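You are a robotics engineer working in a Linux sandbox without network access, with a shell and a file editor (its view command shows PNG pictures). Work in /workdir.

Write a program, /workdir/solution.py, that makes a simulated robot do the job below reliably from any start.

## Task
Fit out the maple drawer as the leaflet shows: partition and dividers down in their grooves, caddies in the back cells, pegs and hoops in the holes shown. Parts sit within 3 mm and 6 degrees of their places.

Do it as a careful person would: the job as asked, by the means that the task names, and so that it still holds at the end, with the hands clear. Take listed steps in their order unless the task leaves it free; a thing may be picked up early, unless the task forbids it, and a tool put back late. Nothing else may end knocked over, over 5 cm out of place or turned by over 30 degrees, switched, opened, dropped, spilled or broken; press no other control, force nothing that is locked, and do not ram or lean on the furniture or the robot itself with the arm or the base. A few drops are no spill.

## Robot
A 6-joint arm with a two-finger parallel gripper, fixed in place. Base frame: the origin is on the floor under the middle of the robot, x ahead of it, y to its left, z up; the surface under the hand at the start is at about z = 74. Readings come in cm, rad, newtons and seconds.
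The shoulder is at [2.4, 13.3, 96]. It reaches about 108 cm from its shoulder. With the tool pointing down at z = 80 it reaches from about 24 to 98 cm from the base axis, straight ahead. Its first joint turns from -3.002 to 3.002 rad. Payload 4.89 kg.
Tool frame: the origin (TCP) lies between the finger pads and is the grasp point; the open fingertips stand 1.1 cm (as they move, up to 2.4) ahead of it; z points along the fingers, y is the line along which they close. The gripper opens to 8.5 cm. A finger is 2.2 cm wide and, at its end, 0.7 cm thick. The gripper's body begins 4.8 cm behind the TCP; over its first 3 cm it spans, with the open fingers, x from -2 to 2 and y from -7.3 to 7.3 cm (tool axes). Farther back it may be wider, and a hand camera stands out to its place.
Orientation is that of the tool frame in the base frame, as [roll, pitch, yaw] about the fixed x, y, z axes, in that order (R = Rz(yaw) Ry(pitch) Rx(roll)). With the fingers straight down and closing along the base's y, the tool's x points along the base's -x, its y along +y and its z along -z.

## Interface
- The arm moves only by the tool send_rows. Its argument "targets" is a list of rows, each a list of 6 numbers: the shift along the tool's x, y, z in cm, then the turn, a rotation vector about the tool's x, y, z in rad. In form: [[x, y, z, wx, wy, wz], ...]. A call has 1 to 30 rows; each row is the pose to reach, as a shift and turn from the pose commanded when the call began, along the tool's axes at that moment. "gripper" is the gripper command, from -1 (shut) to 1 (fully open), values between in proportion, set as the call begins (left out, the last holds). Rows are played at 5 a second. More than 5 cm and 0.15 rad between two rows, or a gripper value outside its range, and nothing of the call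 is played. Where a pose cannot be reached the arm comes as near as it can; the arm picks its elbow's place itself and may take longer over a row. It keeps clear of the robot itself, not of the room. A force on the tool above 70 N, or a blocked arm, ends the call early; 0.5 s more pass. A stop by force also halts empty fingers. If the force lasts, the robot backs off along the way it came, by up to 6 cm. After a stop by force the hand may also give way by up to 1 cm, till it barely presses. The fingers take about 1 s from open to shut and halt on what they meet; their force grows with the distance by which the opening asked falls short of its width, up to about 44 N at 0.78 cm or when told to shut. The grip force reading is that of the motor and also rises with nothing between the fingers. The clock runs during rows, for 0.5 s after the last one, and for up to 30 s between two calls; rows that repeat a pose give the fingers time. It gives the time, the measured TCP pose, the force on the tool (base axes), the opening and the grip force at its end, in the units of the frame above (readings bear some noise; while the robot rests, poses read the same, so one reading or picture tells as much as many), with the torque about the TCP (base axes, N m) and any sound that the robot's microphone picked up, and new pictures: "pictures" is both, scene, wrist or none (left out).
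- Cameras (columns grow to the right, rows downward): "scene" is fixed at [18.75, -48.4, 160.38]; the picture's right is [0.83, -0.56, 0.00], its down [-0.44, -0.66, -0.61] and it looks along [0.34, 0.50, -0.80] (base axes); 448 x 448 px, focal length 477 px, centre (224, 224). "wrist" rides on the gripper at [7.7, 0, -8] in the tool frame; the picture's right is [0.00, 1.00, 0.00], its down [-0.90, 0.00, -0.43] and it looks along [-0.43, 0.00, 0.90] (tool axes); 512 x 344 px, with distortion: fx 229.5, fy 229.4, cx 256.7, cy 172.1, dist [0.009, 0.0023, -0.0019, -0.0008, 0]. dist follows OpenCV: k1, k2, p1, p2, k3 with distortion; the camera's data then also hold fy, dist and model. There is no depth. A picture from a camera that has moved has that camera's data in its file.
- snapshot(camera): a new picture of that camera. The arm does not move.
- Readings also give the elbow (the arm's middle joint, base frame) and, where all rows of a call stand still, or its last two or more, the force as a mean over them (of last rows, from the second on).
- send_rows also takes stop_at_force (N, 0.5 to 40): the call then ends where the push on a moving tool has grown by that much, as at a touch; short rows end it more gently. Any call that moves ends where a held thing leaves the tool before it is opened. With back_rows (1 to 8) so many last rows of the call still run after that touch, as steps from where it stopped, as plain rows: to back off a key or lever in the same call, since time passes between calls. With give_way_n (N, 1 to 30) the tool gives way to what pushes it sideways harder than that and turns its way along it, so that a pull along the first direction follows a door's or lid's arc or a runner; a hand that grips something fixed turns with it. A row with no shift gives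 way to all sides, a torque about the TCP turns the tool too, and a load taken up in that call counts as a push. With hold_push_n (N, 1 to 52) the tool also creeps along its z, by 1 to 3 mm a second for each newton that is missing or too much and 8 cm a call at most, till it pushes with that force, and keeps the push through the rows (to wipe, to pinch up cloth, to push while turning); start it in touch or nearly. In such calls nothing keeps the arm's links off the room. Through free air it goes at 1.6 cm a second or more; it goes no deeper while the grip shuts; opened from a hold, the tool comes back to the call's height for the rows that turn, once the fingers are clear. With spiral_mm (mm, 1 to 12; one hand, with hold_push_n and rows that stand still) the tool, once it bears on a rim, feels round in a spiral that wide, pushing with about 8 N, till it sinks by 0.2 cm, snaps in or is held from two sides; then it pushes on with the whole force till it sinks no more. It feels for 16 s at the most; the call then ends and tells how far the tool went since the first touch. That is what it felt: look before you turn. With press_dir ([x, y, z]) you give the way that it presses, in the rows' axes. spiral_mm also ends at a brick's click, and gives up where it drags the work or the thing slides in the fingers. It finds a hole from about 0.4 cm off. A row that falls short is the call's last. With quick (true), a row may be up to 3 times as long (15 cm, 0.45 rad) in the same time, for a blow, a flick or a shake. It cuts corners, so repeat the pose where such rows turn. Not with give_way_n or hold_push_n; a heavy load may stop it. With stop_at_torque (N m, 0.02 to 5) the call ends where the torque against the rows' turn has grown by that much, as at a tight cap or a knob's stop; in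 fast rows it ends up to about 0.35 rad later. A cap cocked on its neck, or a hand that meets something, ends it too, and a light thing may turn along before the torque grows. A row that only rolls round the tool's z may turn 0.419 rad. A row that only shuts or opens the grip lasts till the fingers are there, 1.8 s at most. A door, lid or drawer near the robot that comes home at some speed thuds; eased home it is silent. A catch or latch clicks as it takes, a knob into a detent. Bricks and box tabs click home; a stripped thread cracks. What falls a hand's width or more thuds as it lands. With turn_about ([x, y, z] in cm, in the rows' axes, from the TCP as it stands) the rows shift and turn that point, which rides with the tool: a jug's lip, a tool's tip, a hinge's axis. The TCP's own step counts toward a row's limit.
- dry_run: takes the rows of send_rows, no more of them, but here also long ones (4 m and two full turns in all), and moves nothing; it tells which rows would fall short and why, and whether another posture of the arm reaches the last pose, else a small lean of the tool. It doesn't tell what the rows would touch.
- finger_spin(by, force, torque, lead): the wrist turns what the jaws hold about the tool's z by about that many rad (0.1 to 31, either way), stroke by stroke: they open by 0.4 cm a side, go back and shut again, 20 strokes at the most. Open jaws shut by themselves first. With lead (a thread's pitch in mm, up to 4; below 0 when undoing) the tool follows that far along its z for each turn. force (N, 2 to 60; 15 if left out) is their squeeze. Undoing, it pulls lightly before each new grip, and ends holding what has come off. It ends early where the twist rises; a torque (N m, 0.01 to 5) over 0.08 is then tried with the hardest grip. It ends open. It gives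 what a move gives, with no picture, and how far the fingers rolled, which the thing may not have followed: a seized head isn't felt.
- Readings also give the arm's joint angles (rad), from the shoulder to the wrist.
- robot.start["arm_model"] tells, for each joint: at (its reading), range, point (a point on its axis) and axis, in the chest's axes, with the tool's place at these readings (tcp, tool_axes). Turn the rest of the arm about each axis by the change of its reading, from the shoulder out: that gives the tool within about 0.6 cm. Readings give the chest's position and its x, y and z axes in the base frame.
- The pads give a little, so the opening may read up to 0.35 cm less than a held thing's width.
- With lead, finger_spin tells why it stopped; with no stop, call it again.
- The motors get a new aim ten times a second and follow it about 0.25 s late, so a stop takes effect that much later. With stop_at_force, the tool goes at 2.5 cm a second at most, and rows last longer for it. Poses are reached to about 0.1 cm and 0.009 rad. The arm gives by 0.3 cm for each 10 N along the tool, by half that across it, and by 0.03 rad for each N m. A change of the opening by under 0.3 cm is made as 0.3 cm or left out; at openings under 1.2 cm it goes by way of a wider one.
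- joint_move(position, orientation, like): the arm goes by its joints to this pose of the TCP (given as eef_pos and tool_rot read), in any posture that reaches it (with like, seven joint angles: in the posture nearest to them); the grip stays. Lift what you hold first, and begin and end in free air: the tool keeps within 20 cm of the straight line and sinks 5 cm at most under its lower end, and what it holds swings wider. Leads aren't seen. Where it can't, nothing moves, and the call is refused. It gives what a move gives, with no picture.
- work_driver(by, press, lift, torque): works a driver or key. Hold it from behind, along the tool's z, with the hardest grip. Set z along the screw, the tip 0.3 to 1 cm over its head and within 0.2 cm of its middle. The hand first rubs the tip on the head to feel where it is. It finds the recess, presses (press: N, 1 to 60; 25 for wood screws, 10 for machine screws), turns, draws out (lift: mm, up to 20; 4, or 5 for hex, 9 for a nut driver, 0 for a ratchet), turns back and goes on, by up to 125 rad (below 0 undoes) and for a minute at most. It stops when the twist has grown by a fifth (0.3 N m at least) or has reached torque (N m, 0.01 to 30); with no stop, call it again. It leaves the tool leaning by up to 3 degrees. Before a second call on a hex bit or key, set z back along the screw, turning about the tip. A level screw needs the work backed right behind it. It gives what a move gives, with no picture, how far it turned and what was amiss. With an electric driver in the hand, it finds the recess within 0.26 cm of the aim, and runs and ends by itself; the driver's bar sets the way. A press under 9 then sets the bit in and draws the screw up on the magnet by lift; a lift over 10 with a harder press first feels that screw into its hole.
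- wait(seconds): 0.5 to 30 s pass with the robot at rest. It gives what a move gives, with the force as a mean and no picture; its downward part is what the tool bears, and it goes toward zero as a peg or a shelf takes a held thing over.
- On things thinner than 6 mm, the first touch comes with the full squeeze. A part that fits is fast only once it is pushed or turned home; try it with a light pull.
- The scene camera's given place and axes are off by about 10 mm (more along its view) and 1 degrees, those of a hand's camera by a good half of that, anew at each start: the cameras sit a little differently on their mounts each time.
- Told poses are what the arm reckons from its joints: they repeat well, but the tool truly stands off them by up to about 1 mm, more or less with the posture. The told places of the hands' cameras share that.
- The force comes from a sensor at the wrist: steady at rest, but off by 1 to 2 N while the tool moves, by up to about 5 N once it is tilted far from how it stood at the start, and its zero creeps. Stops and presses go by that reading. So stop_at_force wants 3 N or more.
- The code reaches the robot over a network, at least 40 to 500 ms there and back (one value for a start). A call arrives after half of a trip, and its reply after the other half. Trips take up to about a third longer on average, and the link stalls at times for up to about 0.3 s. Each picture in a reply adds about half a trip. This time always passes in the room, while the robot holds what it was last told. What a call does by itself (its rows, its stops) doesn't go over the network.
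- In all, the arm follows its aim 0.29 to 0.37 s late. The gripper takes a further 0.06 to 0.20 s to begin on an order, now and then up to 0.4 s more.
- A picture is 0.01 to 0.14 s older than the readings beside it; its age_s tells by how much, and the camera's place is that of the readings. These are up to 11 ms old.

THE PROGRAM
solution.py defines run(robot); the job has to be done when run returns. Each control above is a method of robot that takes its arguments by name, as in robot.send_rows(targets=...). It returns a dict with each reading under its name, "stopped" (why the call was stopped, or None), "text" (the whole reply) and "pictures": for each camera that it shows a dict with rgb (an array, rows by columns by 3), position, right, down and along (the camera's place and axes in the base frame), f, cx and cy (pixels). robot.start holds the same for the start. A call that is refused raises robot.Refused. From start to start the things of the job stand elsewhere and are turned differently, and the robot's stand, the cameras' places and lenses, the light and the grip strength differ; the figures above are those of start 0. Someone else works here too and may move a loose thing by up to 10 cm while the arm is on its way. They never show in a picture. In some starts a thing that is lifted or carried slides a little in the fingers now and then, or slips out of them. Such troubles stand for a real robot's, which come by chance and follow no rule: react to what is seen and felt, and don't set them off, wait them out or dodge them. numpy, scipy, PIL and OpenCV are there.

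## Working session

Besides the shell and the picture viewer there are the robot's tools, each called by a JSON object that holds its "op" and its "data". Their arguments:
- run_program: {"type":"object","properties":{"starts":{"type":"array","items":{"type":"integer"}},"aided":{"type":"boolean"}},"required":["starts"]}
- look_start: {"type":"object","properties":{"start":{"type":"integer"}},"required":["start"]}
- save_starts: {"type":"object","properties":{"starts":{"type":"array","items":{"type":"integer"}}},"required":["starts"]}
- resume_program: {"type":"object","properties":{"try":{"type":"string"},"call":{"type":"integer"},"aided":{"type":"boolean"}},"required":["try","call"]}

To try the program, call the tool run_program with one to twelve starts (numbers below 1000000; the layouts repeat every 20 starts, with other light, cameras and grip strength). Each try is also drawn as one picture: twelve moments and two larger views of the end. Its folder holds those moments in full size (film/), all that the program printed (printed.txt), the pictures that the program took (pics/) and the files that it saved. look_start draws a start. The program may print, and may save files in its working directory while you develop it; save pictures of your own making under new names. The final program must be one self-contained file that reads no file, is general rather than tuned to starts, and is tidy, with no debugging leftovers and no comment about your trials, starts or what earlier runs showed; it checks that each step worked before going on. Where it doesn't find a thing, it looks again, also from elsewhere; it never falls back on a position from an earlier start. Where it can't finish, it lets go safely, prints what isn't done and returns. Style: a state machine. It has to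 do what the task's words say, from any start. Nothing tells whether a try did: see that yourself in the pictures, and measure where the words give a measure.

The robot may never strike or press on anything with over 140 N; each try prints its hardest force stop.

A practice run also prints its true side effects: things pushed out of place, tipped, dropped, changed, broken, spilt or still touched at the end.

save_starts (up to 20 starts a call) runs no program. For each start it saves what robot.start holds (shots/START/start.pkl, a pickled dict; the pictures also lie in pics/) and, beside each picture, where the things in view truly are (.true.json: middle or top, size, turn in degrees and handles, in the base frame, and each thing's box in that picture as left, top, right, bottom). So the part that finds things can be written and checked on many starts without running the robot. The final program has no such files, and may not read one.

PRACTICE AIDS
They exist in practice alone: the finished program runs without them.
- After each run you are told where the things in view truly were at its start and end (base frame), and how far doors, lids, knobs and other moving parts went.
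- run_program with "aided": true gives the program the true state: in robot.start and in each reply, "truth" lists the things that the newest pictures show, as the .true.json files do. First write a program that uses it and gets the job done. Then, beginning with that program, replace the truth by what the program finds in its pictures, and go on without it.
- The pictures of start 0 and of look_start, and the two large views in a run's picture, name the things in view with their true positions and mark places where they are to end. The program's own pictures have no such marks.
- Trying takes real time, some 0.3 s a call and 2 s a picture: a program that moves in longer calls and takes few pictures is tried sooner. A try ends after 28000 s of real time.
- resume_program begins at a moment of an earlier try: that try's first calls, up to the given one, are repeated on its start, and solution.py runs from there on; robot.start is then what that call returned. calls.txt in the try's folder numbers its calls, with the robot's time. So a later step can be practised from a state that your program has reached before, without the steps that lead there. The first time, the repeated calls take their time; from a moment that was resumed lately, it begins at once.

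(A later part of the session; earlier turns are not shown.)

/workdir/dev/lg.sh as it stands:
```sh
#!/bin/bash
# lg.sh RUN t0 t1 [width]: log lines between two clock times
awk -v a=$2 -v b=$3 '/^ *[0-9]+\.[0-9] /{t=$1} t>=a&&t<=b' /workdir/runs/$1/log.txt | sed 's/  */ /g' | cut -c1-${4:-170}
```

```bash
cd /workdir; F='track board\|track leaflet\|chose\|plan cost\|at pick'; grep mount runs/023_start16[378]/log.txt;  dev/lg.sh 023_start167 270 440 150 | grep -v "$F" | head -64
```

```text
runs/023_start163/log.txt:  mount [-0.07  0.29  0.22  0.01  0.01  0.01] drawer [56.62 -0.69 76.22] 0.0070390481605840235
runs/023_start167/log.txt:  mount [ 0.24  0.22  0.63  0.   -0.   -0.  ] drawer [63.45  0.02 76.22] -0.00016651147659620778
runs/023_start168/log.txt:  mount [-0.35  0.11  0.3   0.    0.    0.  ] drawer [70.31 15.03 76.22] -3.1330380805351674
 280.2 centre long divider [63.99 16.6 83.79] w 0.81
 drawer edges [ 0.1 -0.07 4.33] sup 0.87 n 68 [6] 
 centre -0.01
 280.2 release long divider [63.99 16.6 83.79] w 0.81
 drawer edges [-0.14 0.03 -5.86] sup 0.82 n 158 [22] [0.05 0.07 0.7 ]
 sits long sup 0.56 col 0.72 [-0.13 0.19 0. ]
 284.6 choose long divider [63.99 16.59 91.27] w 1.79
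 284.6 approach cross divider [63.99 16.59 91.27] w 1.79
 track cross sup 0.92 col 0.96 n 117 step [0.04 0.01 0. ] 0.002 err [0. 0. 0.]
 289.0 grasp cross divider [61. 48.73 86.86] w 2.81
 track cross sup 0.91 col 0.77 n 85 step [0. 0. 0.] 0.003 err [0. 0. 0.]
 closed 0.81 step [-0.11 -0.03 -0. -0.01 -0.01 0. ]
 295.6 carry cross divider [61.06 48.77 80.38] w 0.81
 301.5 align cross divider [67.83 21.24 89.42] w 0.81
 held cross 0.46 [-0. 0.01 0. -0.19] 0.65 [ 0.6 0.01 0. -0.19] *0.82 [-0. -0. 0.34 0.65] err [0. 0. 0.]
 drawer edges [-0.01 -0.07 1.25] sup 0.84 n 269 [1] 
 off [ 0. -0.11 -0.97] [-0.32 -0.59 -3.91]
 held cross *0.81 [ 0.01 0.02 -0. 0.65] 0.62 [ 0.6 0.02 -0. 0.34] 0.50 [-0. 0.01 0.13 0.49] err [0. 0. 0.]
 drawer edges [0.01 0.03 0.14] sup 0.85 n 259 [1] 
 off [-0.09 -0.03 0.02] [-0.99 1.59 4.22]
 held cross *0.80 [-0.01 0.01 0. 0.01] 0.60 [ 0.6 0.01 -0. 0.33] 0.82 [-0. 0. 0.17 0.42] err [0. 0. 0.]
 drawer edges [ 0. -0.03 0.38] sup 0.85 n 260 [1] 
 off [-0.07 -0.07 -0.01] [ 2.99 -3.59 -1.46]
 312.1 insert cross divider [67.87 21.2 88.45] w 0.81
 down 5.07 [ 0.06 -0.02] [ 0. 0.2 -0.6] [-0.03, 0.03, -0.01] stopped in row 6: the force on the tool changed by
 317.8 straighten cross divider [67.77 21.18 90.27] w 0.81
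 on rim 0.96 [-0.24 0.51 3.92] 
 323.7 carry cross divider [76.65 11.44 88.18] w 0.81
 327.4 align cross divider [67.76 21.11 90.81] w 0.81
 held cross 0.19 [-0. -0.09 -0. -0.01] *0.50 [ 0.19 -0.09 -0. -0.12] 0.25 [-0.01 0.05 1.1 0.03] err [0. 0. 0.]
 drawer edges [ 0. -0.01 -0.71] sup 0.83 n 314 [1] 
 off [ 0.15 -0.17 -1.32] [-2.92 3.6 -2.2 ]
 held cross *0.57 [-0.01 0.12 0. -0.27] 0.36 [ 0.6 0.12 -0. 0.02] 0.56 [-0. 0.13 0.22 0.3 ] err [0. 0. 0.]
 drawer edges [ 0. -0.01 0.32] sup 0.86 n 279 [0] 
 off [-0.12 -0.01 0.08] [-2.67 3.59 -1.76]
 329.4 insert cross divider [67.91 20.95 89.41] w 0.81
 down 4.64 [0.06 0.01] [0.9 0.3 0. ] [-0.06, 0.15, -0.02] stopped in row 5: the force on the tool changed by
 340.2 straighten cross divider [67.77 20.91 91.36] w 0.81
 on rim -0.10 [-0.27 0.72 4.17] 
 347.4 carry cross divider [76.65 11.17 88.17] w 0.81
 352.1 align cross divider [67.77 21.01 90.79] w 0.81
 held cross *0.56 [-0. -0.14 0. -0.17] 0.36 [ 0.6 -0.14 -0. -0.02] 0.50 [-0. -0.15 0.2 0.3 ] err [0. 0. 0.]
 drawer edges [-0.03 0.02 -0.85] sup 0.84 n 312 [1] 
 off [ 0.15 -0.06 -1.31] [ 2.48 -0.59 -2.61]
 held cross *0.59 [-0.01 0.14 0. -0.25] 0.38 [ 0.6 0.14 -0. 0.04] 0.57 [-0. 0.14 0.22 0.35] err [0. 0. 0.]
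 drawer edges [ 0. -0. 0.44] sup 0.87 n 280 [0] 
 off [-0.15 -0.05 0.1 ] [ 2.71 -0.59 -1.94]
 354.1 insert cross divider [67.92 21.01 89.39] w 0.81
 down 3.81 [0.04 0.02] [ 0.7 0.7 -0.3] [-0.1, 0.11, 0.0] stopped in row 6: the force on the tool changed by
 365.4 straighten cross divider [67.75 21.04 91.32] w 0.81
 on rim -0.15 [0.1 0.07 4.2 ] 
 371.8 carry cross divider [76.57 11.19 88.12] w 0.81
 377.7 set_aside cross divider [61.37 40.39 90.72] w 0.81
 held cross *0.57 [-0.01 -0.08 0. -0.11] 0.36 [ 0.6 -0.08 -0. 0.14] 0.51 [-0. -0.1 0.21 0.49] err [0. 0. 0.]
 drawer edges [0.02 0.04 0.37] sup 0.78 n 180 [0] 
 held cross *0.56 [-0. -0. 0. 0.09] 0.34 [ 0.6 -0. -0. 0.19] 0.52 [-0. -0.02 0.25 0.41] err [0. 0. 0.]
 drawer edges [ 0.02 -0. 0.92] sup 0.87 n 80 [0] 
 aside 0.35 [-0. 0. 1.] [ 0.1 0.2 -0.6] stopped in row 6: the force on the tool changed by
 track cross sup 0.78 col 0.64 n 450 step [ 0.21 0.04 -0.48] 0.009 err [0. 0. 0.]
 409.3 choose cross divider [66.49 38.58 99.84] w 1.79
 409.3 approach cross divider [66.49 38.58 99.84] w 1.79
 track cross sup 0.91 col 0.85 n 149 step [ 0.05 -0. -0. ] 0.002 err [0. 0. 0.]
 417.2 grasp cross divider [61.37 40.44 86.84] w 2.81
 track cross sup 0.90 col 0.75 n 74 step [ 0.01 -0.01 -0.01] 0.002 err [0. 0. 0.]
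```

```bash
cd /workdir; cat dev/mk.sh; ls src dev; dev/mk.sh dev; wc -l solution.py src/*
```

```text
#!/bin/bash
# mk.sh dev|final [extra dev files]
cd /workdir; F="src/a_base.py src/b_arm.py src/b2_shapes.py src/c_camera.py src/d_fit.py src/e_drawer.py src/f_search.py src/g_world.py src/h_plan.py src/i_job.py"
m=$1; shift
if [ $m = dev ]; then cat $F dev/devlog.py "$@" dev/tail.py > solution.py; else cat $F | grep -v '#dev$' > solution.py; fi
python -c "compile(open('solution.py').read(),'s','exec')"; wc -l solution.py
dev:
a1.py
a2.py
a3.py
a4.py
a5.py
a6.py
a7.py
base.py
base2.py
build.sh
c0.npy
c1.py
c2.py
c3.py
c4.py
cache
cal0.py
cal_007.pkl
cal_008_start28.pkl
cal_008_start29.pkl
cal_008_start30.pkl
cal_008_start31.pkl
cal_008_start32.pkl
cal_008_start33.pkl
cal_008_start34.pkl
cal_008_start35.pkl
cal_008_start36.pkl
cal_008_start37.pkl
cal_008_start38.pkl
cal_008_start39.pkl
cal_s40.pkl
cal_s41.pkl
cal_s42.pkl
cal_s43.pkl
cal_s44.pkl
cal_s45.pkl
cal_s46.pkl
cal_s47.pkl
cal_s48.pkl
cal_s49.pkl
cal_s50.pkl
cal_s51.pkl
cal_s52.pkl
cal_s53.pkl
cal_s54.pkl
cal_s55.pkl
cal_s56.pkl
cal_s57.pkl
cal_s58.pkl
cal_s59.pkl
col.py
cols.pkl
d1.py
d2.py
d3.py
d4.py
d5.py
d6.py
d7.py
d8.py
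data.py
devlog.py
drop.py
e.py
e1.py
e2.py
e3.py
e4.py
ed.py
ev.sh
exp1.py
exp2.py
exp3.py
exp4.py
fake.py
fs.py
g1.py
g2.py
g3.py
geo.py
held.pkl
kin.py
kinds.py
lg.sh
lib.py
m1.py
m2.py
m3.py
m4.py
m5.py
m6.py
m_a.png
m_b.png
mk.sh
mont.py
o.txt
o1.txt
o2.txt
o3.txt
q1.py
q2.py
q3.py
rec.py
rp.py
s1.py
s2.py
s3.py
set_all.py
set_b.py
set_s.py
set_x.py
show.py
showc.py
sim.py
src_013
src_015
src_019
src_020
src_021
src_022
st1.py
st2.py
st3.py
st4.py
st5.py
st6.py
st7.py
sum1.py
sv.py
t.png
t1.png
t1.py
t10.py
t11.py
t12.py
t13.py
t14.py
t15.py
t15a.txt
t15b.txt
t16.py
t17.py
t18.py
t19.py
t2.png
t2.py
t3.png
t3.py
t4.png
t4.py
t5.py
t6.py
t7.py
t8.py
t9.py
tail.py
u1.py
u10.py
u11.py
u12.py
u13.py
u14.py
u2.py
u3.py
u4.py
u5.py
u6.py
u7.py
u8.py
u9.py
v1.py
v10.py
v2.py
v3.py
v4.py
v5.py
v6.py
v7.py
v8.py
v9.py
vw.py
w.py
w_40.pkl
w_41.pkl
w_42.pkl
w_43.pkl
w_44.pkl
w_45.pkl
w_46.pkl
w_47.pkl
w_48.pkl
w_49.pkl
w_a.png
w_b.png
x1.py

src:
a_base.py
b2_shapes.py
b_arm.py
c_camera.py
d_fit.py
e_drawer.py
f_search.py
g_world.py
h_plan.py
i_job.py
2173 solution.py
  2173 solution.py
   111 src/a_base.py
   211 src/b2_shapes.py
   122 src/b_arm.py
   117 src/c_camera.py
    76 src/d_fit.py
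    82 src/e_drawer.py
   182 src/f_search.py
   466 src/g_world.py
   314 src/h_plan.py
   445 src/i_job.py
  4299 total
```

```bash
cd /workdir; cat src/i_job.py
```

```text
# ------------------------------------------------------------------------------ the job

# Camera places, points to look at and yaws of the hand that cover the table within the arm's reach.
SURVEY = [((48, 15, 124), (60, 15), 0), ((36, -24, 114), (42, -22), -0.3), ((55, -6, 112), (58, -8), -1.5),
          ((58, -32, 112), (61, -38), -1.5), ((66, -28, 112), (83, -28), -0.3), ((68, 6, 114), (88, 2), 0),
          ((70, 30, 112), (68, 42), 1.4), ((46, 54, 112), (60, 44), 0.3)]
CLOSE_VIEWS = [((0, -8, 25), 1.4), ((-12, 0, 23), 0), ((0, -3, 25), -1.4)]
WIGGLES = (0.14, 0.22, 0.32)


class Stuck(Exception):
    """The job cannot go on."""


class Job:
    """The state machine. Each state is a method that returns the next state, or None at the end."""

    def __init__(self, robot):
        self.robot, self.arm, self.world = robot, Arm(robot), World()
        self.planner = Planner(self.arm, self.world)
        self.tries = collections.Counter()
        self.slot = self.part = self.plan = self.aside = self.hold = self.target = self.stirred = None
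        self.sighting, self.first_hold, self.loose = [], None, False

    def run(self):
        state = self.survey
        try:
            while state:
                self.robot.tag = state.__name__; log("%6.1f" % self.arm.reply["clock"], state.__name__, self.slot.name if self.slot else "", self.arm.pose.p, "w", self.arm.width)  #dev
                state = state()
        except (Stuck, self.robot.Refused) as trouble:
            self.give_up(trouble)

    # Helpers of the states.

    def count(self, what, most):
        """Count another try at something for the present slot."""
        key = what, SLOTS.index(self.slot) if self.slot else None
        self.tries[key] += 1
        if self.tries[key] > most:
            raise Stuck(f"could not {what}")
        return self.tries[key]

    def picture(self):
        reply = {**self.arm.reply, **self.robot.snapshot(camera="wrist")}
        set_truth(reply)  #dev
        return View(reply, self.world.lens)

    def holding(self):
        """Whether the part is still in the fingers; it is taken to move with them."""
        if self.hold:
            self.part.pose = self.arm.pose @ self.hold
        return bool(self.hold) and self.arm.width > 0.25

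    def travel(self, end, width=None):
        first, second = self.planner.route(end, self.part if self.holding() else None)
        return self.arm.move(first, first, second, end, rest=2, width=width)

    def look_from(self, eye, target, yaw):
        pose = self.planner.viewpoint(np.array(eye, float), np.array(target, float), yaw)
        if pose:
            self.travel(self.planner.route(pose, self.part if self.holding() else None)[1])
        return self.picture()

    def look_over_table(self, attempt=1):
        shift = np.array([-4, 5, 3]) * (attempt - 1)
        return [self.look_from(eye + shift, (*target, PEGBOARD_Z), yaw) for eye, target, yaw in SURVEY]

    def look_around(self, point, radius, height, count=4):
        heading = self.arm.posture(Frame(point, DOWN))[0]
        target = np.r_[point[:2], max(point[2], TABLE_Z + 3)]
        yaws = heading + np.linspace(-2.3, 2.3, count) * (1 if self.arm.split(self.arm.aim)[6] < heading else -1)
        return [self.look_from(target + spin(yaw) @ [-radius, 0, height], target, yaw) for yaw in yaws]

    def let_go(self):
        self.hold, self.world.failures, self.world.blocked = None, [], []
        self.arm.jaws(min(self.arm.width + 1.0, WIDEST))
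        self.arm.move(self.arm.aim.backed(2), self.arm.aim.backed(HOVER + 1), stride=2.0, rest=2)

    def lose(self):
        """Forget the part. One that has slipped out of the fingers did so a little way back, and has fallen."""
        log("   LOSE", self.arm.pose.p, self.arm.reply["stopped"], self.arm.reply.get("heard"))  #dev
        if self.hold:
            self.world.suspect(self.plan.pick.p)
            back = (self.plan.pick.p - self.arm.pose.p) * [1, 1, 0]
            self.part.pose = self.part.pose.shifted(unit(back) * min(norm(back), 5)).at_height(TABLE_Z)
        self.hold = None
        self.world.forget(self.part)
        return self.search

    def height(self):
        """How far the held part is above its goal."""
        return self.arm.pose.p[2] - self.target.p[2]

    def goals(self):
        return self.aside or self.world.goals(self.slot)

    def aim_at(self, goals):
        """Set the tool's target for the held part from what is known now; False if there is none."""
        self.hold = self.arm.pose.inverse() @ self.part.pose
        planners = self.planner, self.planner.bolder()
        targets = (planner.place(self.part, self.hold, self.arm.width, goals)[1] for planner in planners)
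        self.target = next(filter(None, targets), None)
        return bool(self.target)

    def aim_aside(self, berth=True):
        """Set a target for putting the held part down, to take it anew; False if there is none."""
        asides = itertools.islice(self.planner.asides(self.part), 0 if berth else 1, None)
        self.aside = next((poses for poses in asides if poses and self.aim_at(poses)), None)
        return bool(self.aside)

    def measure(self):
        """Look at the held part and the drawer together; False if the part is gone or the drawer has moved."""
        if not self.holding():
            return False
        view = self.picture()
        self.world.track_held(self.part, view, self.loose)
        found = self.world.track_drawer([view])
        return (self.aim_at([nearest(self.goals(), self.part.pose)]) or self.aim_at(self.goals())) and found

    def pinned(self):
        """Whether the held part is a hoop that is to be stood in holes."""
        return self.part.kind is HOOPS and (self.target @ self.hold).R[2, 2] > 0.9

    def pins_in(self, margin):
        """Whether a picture shows the held peg or hoop in its holes."""
        part, view = self.part, self.picture()
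        if part.kind is PEGS:
            return self.world.sits(part, self.slot, [view])
        goal, seen = nearest(self.goals(), part.pose), self.world.track_held(part, view, True)
        log("   pins", seen, *(part.pose(HOOP_PINS) - goal(HOOP_PINS)))  #dev
        return seen and norm(part.pose(HOOP_PINS) - goal(HOOP_PINS)).max() < margin

    def plumb(self):
        """Make up for what is still wrong with the tool's turn, so that the part's lowest end comes down true."""
        shape, pose = self.part.shape, self.target @ self.hold
        foot = self.hold(shape.middle - np.abs(pose.R[2]) @ shape.size / 2 * pose.R[2])
        self.target = Frame(self.target(foot) - self.arm.pose.R @ foot, self.arm.aim.R)

    def wiggle(self, radius):
        """Circle with a light push on the part, so that it drops over the edge that it has caught on."""
        middle, hold = self.arm.aim.at_height(self.arm.pose.p[2] - 0.2) @ self.hold, self.hold.inverse()
        twist = radius / 20 * (self.part.kind in (HOOPS, CADDIES))
        poses = [Frame(middle.p + spin(phase) @ [radius, 0, 0], spin(twist * np.sin(2 * phase)) @ middle.R) @ hold
                 for phase in np.linspace(0, 2.5 * np.pi, 11)]
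        self.arm.play([middle @ hold] + poses + [middle @ hold])

    # The states.

    def survey(self):
        """Look over the table, learn the camera from the pegboard, and find all things."""
        attempt = self.count("find the drawer", 3)
        views = self.look_over_table(attempt)
        guesses = [guess for view in views for guess in grid_guesses(view, 1)]
        if not guesses:
            return self.survey
        grid = max(guesses, key=lambda guess: len(guess[1].holes))[0].p
        views += [self.look_from(grid + offset, grid, yaw) for offset, yaw in CLOSE_VIEWS]
        self.world.lens.mount = np.zeros(6)
        self.world.drawer = calibrate(views, self.world.lens)
        if not self.world.drawer:
            return self.survey
        log("  mount", self.world.lens.mount, "drawer", self.world.drawer.p, self.world.drawer.yaw)  #dev
        self.world.table = Table(views)
        self.world.update(views[:len(SURVEY) + 1])
        if any(map(self.world.missing, STOCK)):
            self.world.update(self.look_over_table(attempt + 1))
        self.world.table.add(self.world.things())
        self.world.berths += [(HOOP, part.pose @ Frame(HOOP.foot)) for part in self.world.parts
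                              if part.kind is HOOPS and not part.askew]
        return self.choose

    def choose(self):
        """Choose a part and a way to take it: one that has fallen into the drawer, or one for the next step."""
        world = self.world
        if self.stirred is not None:
            return self.review
        if not world.empty_slots():
            return self.inspect
        loose = [part for part in world.parts if not part.slot and part.kind not in FIXTURES]
        self.slot = ([world.next_slot(part) for part in loose if world.in_drawer(part)] + world.empty_slots())[0]
        parts = [part for part in loose if part.kind is self.slot.kind]
        if not any(world.missing(slot.kind) for slot in world.empty_slots()):
            world.lost = []
        elif self.tries["misses"] < 4:
            return self.search
        self.plan = self.planner.plan(parts)
        if not self.plan:
            world.lost, world.failures, world.blocked = world.lost or [part.middle for part in parts], [], []
            return self.search
        self.part, self.slot, self.tries["misses"] = self.plan.part, world.next_slot(self.plan.part), 0
        if isinstance(self.plan, Shove):
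            return self.shove
        self.aside = self.plan.aside
        return self.approach

    def shove(self):
        """Push or drag a fallen part, which the fingers cannot get round, clear of its neighbours."""
        self.count(f"push the {self.slot.name} clear", 6)
        arm, (part, start, end, drags) = self.arm, self.plan
        way = (end.p - start.p) * [1, 1, 0]
        self.travel(start.backed(HOVER), 0)
        if arm.feel(start):
            if not drags:
                arm.move(end, stride=0.25, stop_at_force=8)
            elif not arm.feel(start.backed(-2.5), 4):
                arm.play(arm.between(arm.aim, arm.aim.shifted(way), max(0.2, norm(way) / 29), 1), hold_push_n=4)
            log("   shoved", drags, arm.pose.p - start.p, end.p - start.p, arm.force, (arm.reply["stopped"] or "")[:50])  #dev
            part.pose = part.pose.shifted((arm.pose.p - start.p) * [1, 1, 0])
            arm.move(arm.aim.shifted(UP if drags else -unit(way)))
        arm.move(arm.aim.backed(HOVER), stride=2.0)
        return self.lose()

    def review(self):
        """Look at where a fallen part was taken from, since that may have upset its neighbours."""
        point, self.stirred = self.stirred, None
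        self.world.update(self.look_around(point, 13, 29), point)
        return self.choose

    def search(self):
        """Look again for what is missing: where it may be, there from closer, all over the table, in the drawer."""
        attempt = self.count(f"find a {self.slot.name} that can be taken", 16)
        world, (rounds, step) = self.world, divmod(self.tries["misses"], 4)
        if step == 2 or not world.lost:
            world.update(self.look_over_table(1 + attempt % 2))
        else:
            point = world.drawer([0, 9, 0]) if step == 3 else world.lost[-1 - rounds % len(world.lost)]
            world.update(self.look_around(point, *((9, 24, 5) if step == 1 else (13, 29))), point, rounds > 0)
        self.tries["misses"] += 1
        return self.choose

    def approach(self):
        """Hover over the part and see where it is now."""
        self.count(f"get at the {self.slot.name}", 16)
        log("   plan cost %.2f" % self.plan.cost, "grip", self.plan.grip.tool.p, "lean %.2f" % angle(self.plan.pick.R[:, 2], -UP), "open", self.plan.opening, "roll %.2f" % self.arm.posture(self.plan.pick)[1])  #dev
        self.travel(self.plan.pick.backed(HOVER), self.plan.opening)
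        self.sighting = [self.picture()]
        if not self.world.track(self.part, self.sighting):
            return self.lose()
        grips = self.part.kind.all_grips if self.aside else self.part.kind.grips
        plans = (planner.pick(self.part, self.goals(), grips) for planner in (self.planner, self.planner.bolder()))
        before, self.plan = self.plan, next(filter(None, plans), None)
        if not self.plan:
            return self.choose
        change = before.pick.step_to(self.plan.pick)
        return self.grasp if norm(change[:3]) < 1.5 and norm(change[3:]) < 0.3 else self.approach

    def grasp(self):
        """Put the fingers round the part, check that it is between them, and close them."""
        arm, part, pick = self.arm, self.part, self.plan.pick
        if part.askew or part.pose.R[2, 2] < 0.9:
            self.world.failures.append((part.middle, self.plan.grip.width))
        arm.move(pick.backed(4.0), pick.backed(3.0), stride=2.0, rest=0, width=self.plan.opening)
        reached = arm.feel(pick)
        log("   at pick", arm.pose.step_to(pick) * [1, 1, 1, 1e3, 1e3, 1e3], (arm.reply["stopped"] or "")[:60])  #dev
        seen = self.world.track(part, [self.picture()], self.sighting, 0.3)
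        step = min((arm.pose.step_to(part.pose @ way @ self.plan.grip.tool) for way in part.kind.sames), key=norm)
        if not seen or (np.abs(step[:3]) > [0.6, 0.4, 0.5]).any():
            self.world.blocked += [] if reached else [pick]
            arm.move(arm.aim.backed(HOVER), stride=2.0)
            return self.lose()
        arm.jaws(0)
        log("   closed", arm.width, "step", step)  #dev
        if abs(arm.width - self.plan.grip.width) > 0.35:
            arm.jaws(self.plan.opening)
            arm.move(arm.aim.backed(HOVER), stride=2.0)
            return self.lose()
        self.hold = self.first_hold = Frame().nudged(step * [1, 0, 1, 0, 1, 0]) @ self.plan.grip.tool.inverse()
        self.loose = arm.width > 5 if part.kind in BOARDS else part.askew or arm.width < 1
        self.stirred = part.middle if part.askew and self.planner.neighbours(part) else None
        part.views, part.slot = [], None
        return self.carry

    def carry(self):
        """Lift the part and take it to above its goal."""
        self.count(f"carry the {self.slot.name}", 24)
        if self.holding() and (self.aim_at(self.goals()) or self.aim_aside()):
            step = self.arm.pose.step_to(self.target)
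            if not self.aside and norm(step[:2]) < 0.5 and abs(step[2]) < 1.5 and norm(step[3:]) < 0.1:
                return self.insert
            if self.pinned() and self.arm.width < 1 and 0.8 > self.part.pose.R[2, 2] > -0.3:
                self.arm.move(*self.planner.uprighting(self.part), rest=0)
                log("   stood up", self.holding(), self.part.pose.R[2], self.arm.stopped)  #dev
            self.arm.move(self.arm.aim.raised(2.0), stride=1.2, rest=0)
        if self.holding() and self.target:
            self.travel(self.planner.route(self.target.raised(self.part.kind.entry + 2.5), self.part)[1])
        if not self.holding():
            return self.lose()
        if not self.target:
            raise Stuck(f"could not bring the {self.slot.name} to its place")
        return self.carry if self.arm.stopped else self.set_aside if self.aside and not self.pinned() else self.align

    def set_aside(self):
        """Put the part down by feel, to take it anew with a better grip. A board has to drop into the rack's slot."""
        arm, part = self.arm, self.part
        self.measure()
        if self.holding() and self.target:
            arm.move(self.target.at_height(arm.aim.p[2]), self.target.raised(4.0), stride=2.0, rest=0)
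            arm.settle(self.target.raised(2.8), 0.006)
            self.measure()
        if not (self.holding() and self.target):
            return self.carry
        self.plumb()
        for offset in (0, 0.25, -0.25, 0.5, -0.5):
            aim = self.target.shifted(offset * (self.target @ self.hold).R[:, 1])
            arm.move(arm.aim.at_height(aim.p[2] + 2.5), aim.raised(2.5), stride=1.0)
            arm.feel(aim.raised(-1.0), 4)
            log("   aside %.2f" % self.height(), part.pose.R[2], arm.force, (arm.reply["stopped"] or "")[:50])  #dev
            if not self.holding():
                return self.lose()
            if self.height() < 0.8 or part.kind not in BOARDS:
                self.let_go()
                part.views = [self.picture()]
                seen = self.world.track(part, self.look_around(part.middle, 13, 29, 3))
                return self.choose if seen else self.lose()
        return self.carry

    def align(self):
        """Bring the part just above its place, by what the camera shows of both."""
        self.count(f"line up the {self.slot.name}", 16)
        tolerances = [0.008, 0.008, self.part.kind.play]
        for attempt in range(4):
            if not self.measure():
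                return self.reorient if self.holding() else self.lose()
            hover = self.target.raised(self.part.kind.entry + 1.2)
            log("   off", hover.p - self.arm.pose.p, turn_vector(hover.R @ self.arm.pose.R.T) * 1e3)  #dev
            near = norm(hover.p - self.arm.pose.p) < 0.3
            if attempt and near and (attempt > 1 or self.arm.turned_as(hover, tolerances)):
                break
            if self.height() > self.part.kind.entry + 3.5:
                self.arm.move(hover.at_height(self.arm.aim.p[2]), hover.raised(1.0), stride=2.0, rest=0)
            if not self.holding() or not self.arm.settle(hover, tolerances):
                return self.carry
        return self.insert

    def reorient(self):
        """Look for the drawer from higher up, with the part in the hand."""
        self.count(f"find the drawer for the {self.slot.name}", 3)
        views = self.look_around(self.world.drawer([0, 6, 0]), 12, 36)
        if self.holding() and not self.world.track_drawer(views):
            self.world.find_drawer(views)
        return self.carry

    def insert(self):
        """Lower the part by feel, and search in small circles where it catches."""
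        arm, kind = self.arm, self.part.kind
        attempt = self.count(f"get the {self.slot.name} down into its place", 10)
        self.plumb()
        arm.move(self.target.raised(min(self.height(), kind.entry + 0.7)), rest=0)
        if kind in BOARDS and attempt > 1 and self.height() > kind.entry:
            arm.move(self.target.raised(kind.entry), stride=0.3, rest=2)
            self.wiggle(WIGGLES[(attempt - 2) % 3])
        for caught in range(4):
            arm.feel(arm.aim.at_height(self.target.p[2] - 0.5), 4 + 2 * caught)
            log("   down %.2f" % self.height(), (arm.pose.p - self.target.p)[:2], arm.force, arm.reply["wrist_torque"], (arm.reply["stopped"] or "")[:50])  #dev
            if not self.holding():
                return self.lose()
            if self.height() < (1.5 if kind.entry > 1.5 else 0.28 if caught < 3 else 0.65):
                doubtful = kind is PEGS and caught or kind is HOOPS and (caught or self.loose)
                if doubtful and not self.pins_in(0.45 + 0.08 * attempt):
                    break
                return self.centre
            if caught == 3 or kind in BOARDS and self.height() > 3.6:
                break
            if kind is PEGS or kind is HOOPS and caught == 1:
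                arm.play([arm.aim] * 10, hold_push_n=10, spiral_mm=3 + caught, press_dir=list(-arm.aim.R[2]))
            else:
                self.wiggle(WIGGLES[caught])
            log("   searched %.2f" % self.height(), (arm.pose.p - self.target.p)[:2], arm.force, arm.reply["wrist_torque"], (arm.reply["stopped"] or "")[:70])  #dev
        arm.move(arm.aim.at_height(self.target.p[2] + kind.entry + 3), stride=1.0, rest=2)
        if kind not in BOARDS:
            self.hold, self.loose = self.first_hold, kind is HOOPS or not self.loose
        if not self.holding():
            return self.lose()
        if kind in BOARDS:
            return self.straighten
        return self.carry if attempt % 3 == 0 and self.aim_aside(not self.aside) else self.align

    def straighten(self):
        """Press a board that has caught, and so may have swung in the fingers, lightly onto the drawer's flat rim."""
        arm, part = self.arm, self.part
        rims = [self.world.drawer @ rim.raised(part.shape.size[2]) @ way for rim in RIMS for way in BOTH_WAYS]
        if self.aim_at(rims) and arm.move(self.target.raised(3.0), stride=3.0):
            arm.feel(self.target.raised(-2.0), 12)
            arm.move(arm.aim.raised(-0.2), rest=3)
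            log("   on rim %.2f" % self.height(), arm.force, (arm.reply["stopped"] or "")[:50])  #dev
            if self.holding():
                self.hold = arm.pose.inverse() @ part.pose.at_height(rims[0].p[2] - 0.1)
        if self.holding() and self.count(f"straighten the {self.slot.name}", 9) % 3 == 0:
            self.aim_aside()
        return self.carry

    def centre(self):
        """Slide a board in its grooves till its notches are where the cross dividers will come down."""
        arm, world = self.arm, self.world
        for _ in range(4 * (self.part.kind in (PARTITIONS, LONGS))):
            views = [self.picture()]
            if not (self.holding() and world.track_drawer(views)):
                break
            shift = world.drawer.local(world.fit_seated(self.part, self.slot, views).p)[0]
            log("   centre %.2f" % shift)  #dev
            if abs(shift) < 0.05:
                break
            aim = arm.aim.shifted(-np.clip(shift, -0.25, 0.25) * world.drawer.R[:, 0])
            arm.move(aim.raised(0.5), aim, stride=0.5, rest=2)
        return self.release if self.holding() else self.lose()

    def release(self):
        """Let go, back off, and check that the part sits in its place."""
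        self.let_go()
        views = [self.picture()]
        self.world.track_drawer(views)
        if self.aside:
            self.part.pose = nearest(self.aside, self.part.pose)
            return self.choose if self.world.track(self.part, views) else self.lose()
        if not self.world.sits(self.part, self.slot, views):
            return self.lose()
        self.world.seat(self.part, self.slot)
        return self.choose

    def inspect(self):
        """Look at the finished drawer from four sides, and go back to whatever is out of place."""
        self.count("get all parts to stay in their places", 3)
        middle = self.world.drawer([0, 9, 0])
        self.world.update(self.look_around(middle, 12, 31), middle)
        if self.world.empty_slots():
            return self.choose
        print("All parts sit in their places.")
        return None

    def give_up(self, trouble):
        """Put down what the hand holds, draw back, and tell what is left to do."""
        log("GIVE UP", trouble)  #dev
        if self.holding():
            self.arm.feel(self.arm.aim.at_height(TABLE_Z + 2.5))
            self.let_go()
        self.arm.move(self.arm.drawn_in(self.arm.aim.at_height(max(self.arm.aim.p[2], TABLE_Z + 22))))
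        left = collections.Counter(slot.name for slot in self.world.empty_slots())
        print(f"Stopped: {trouble}. Not in place:", ", ".join(f"{count} x {name}" for name, count in left.items()))


def run(robot):
    Job(robot).run()
```

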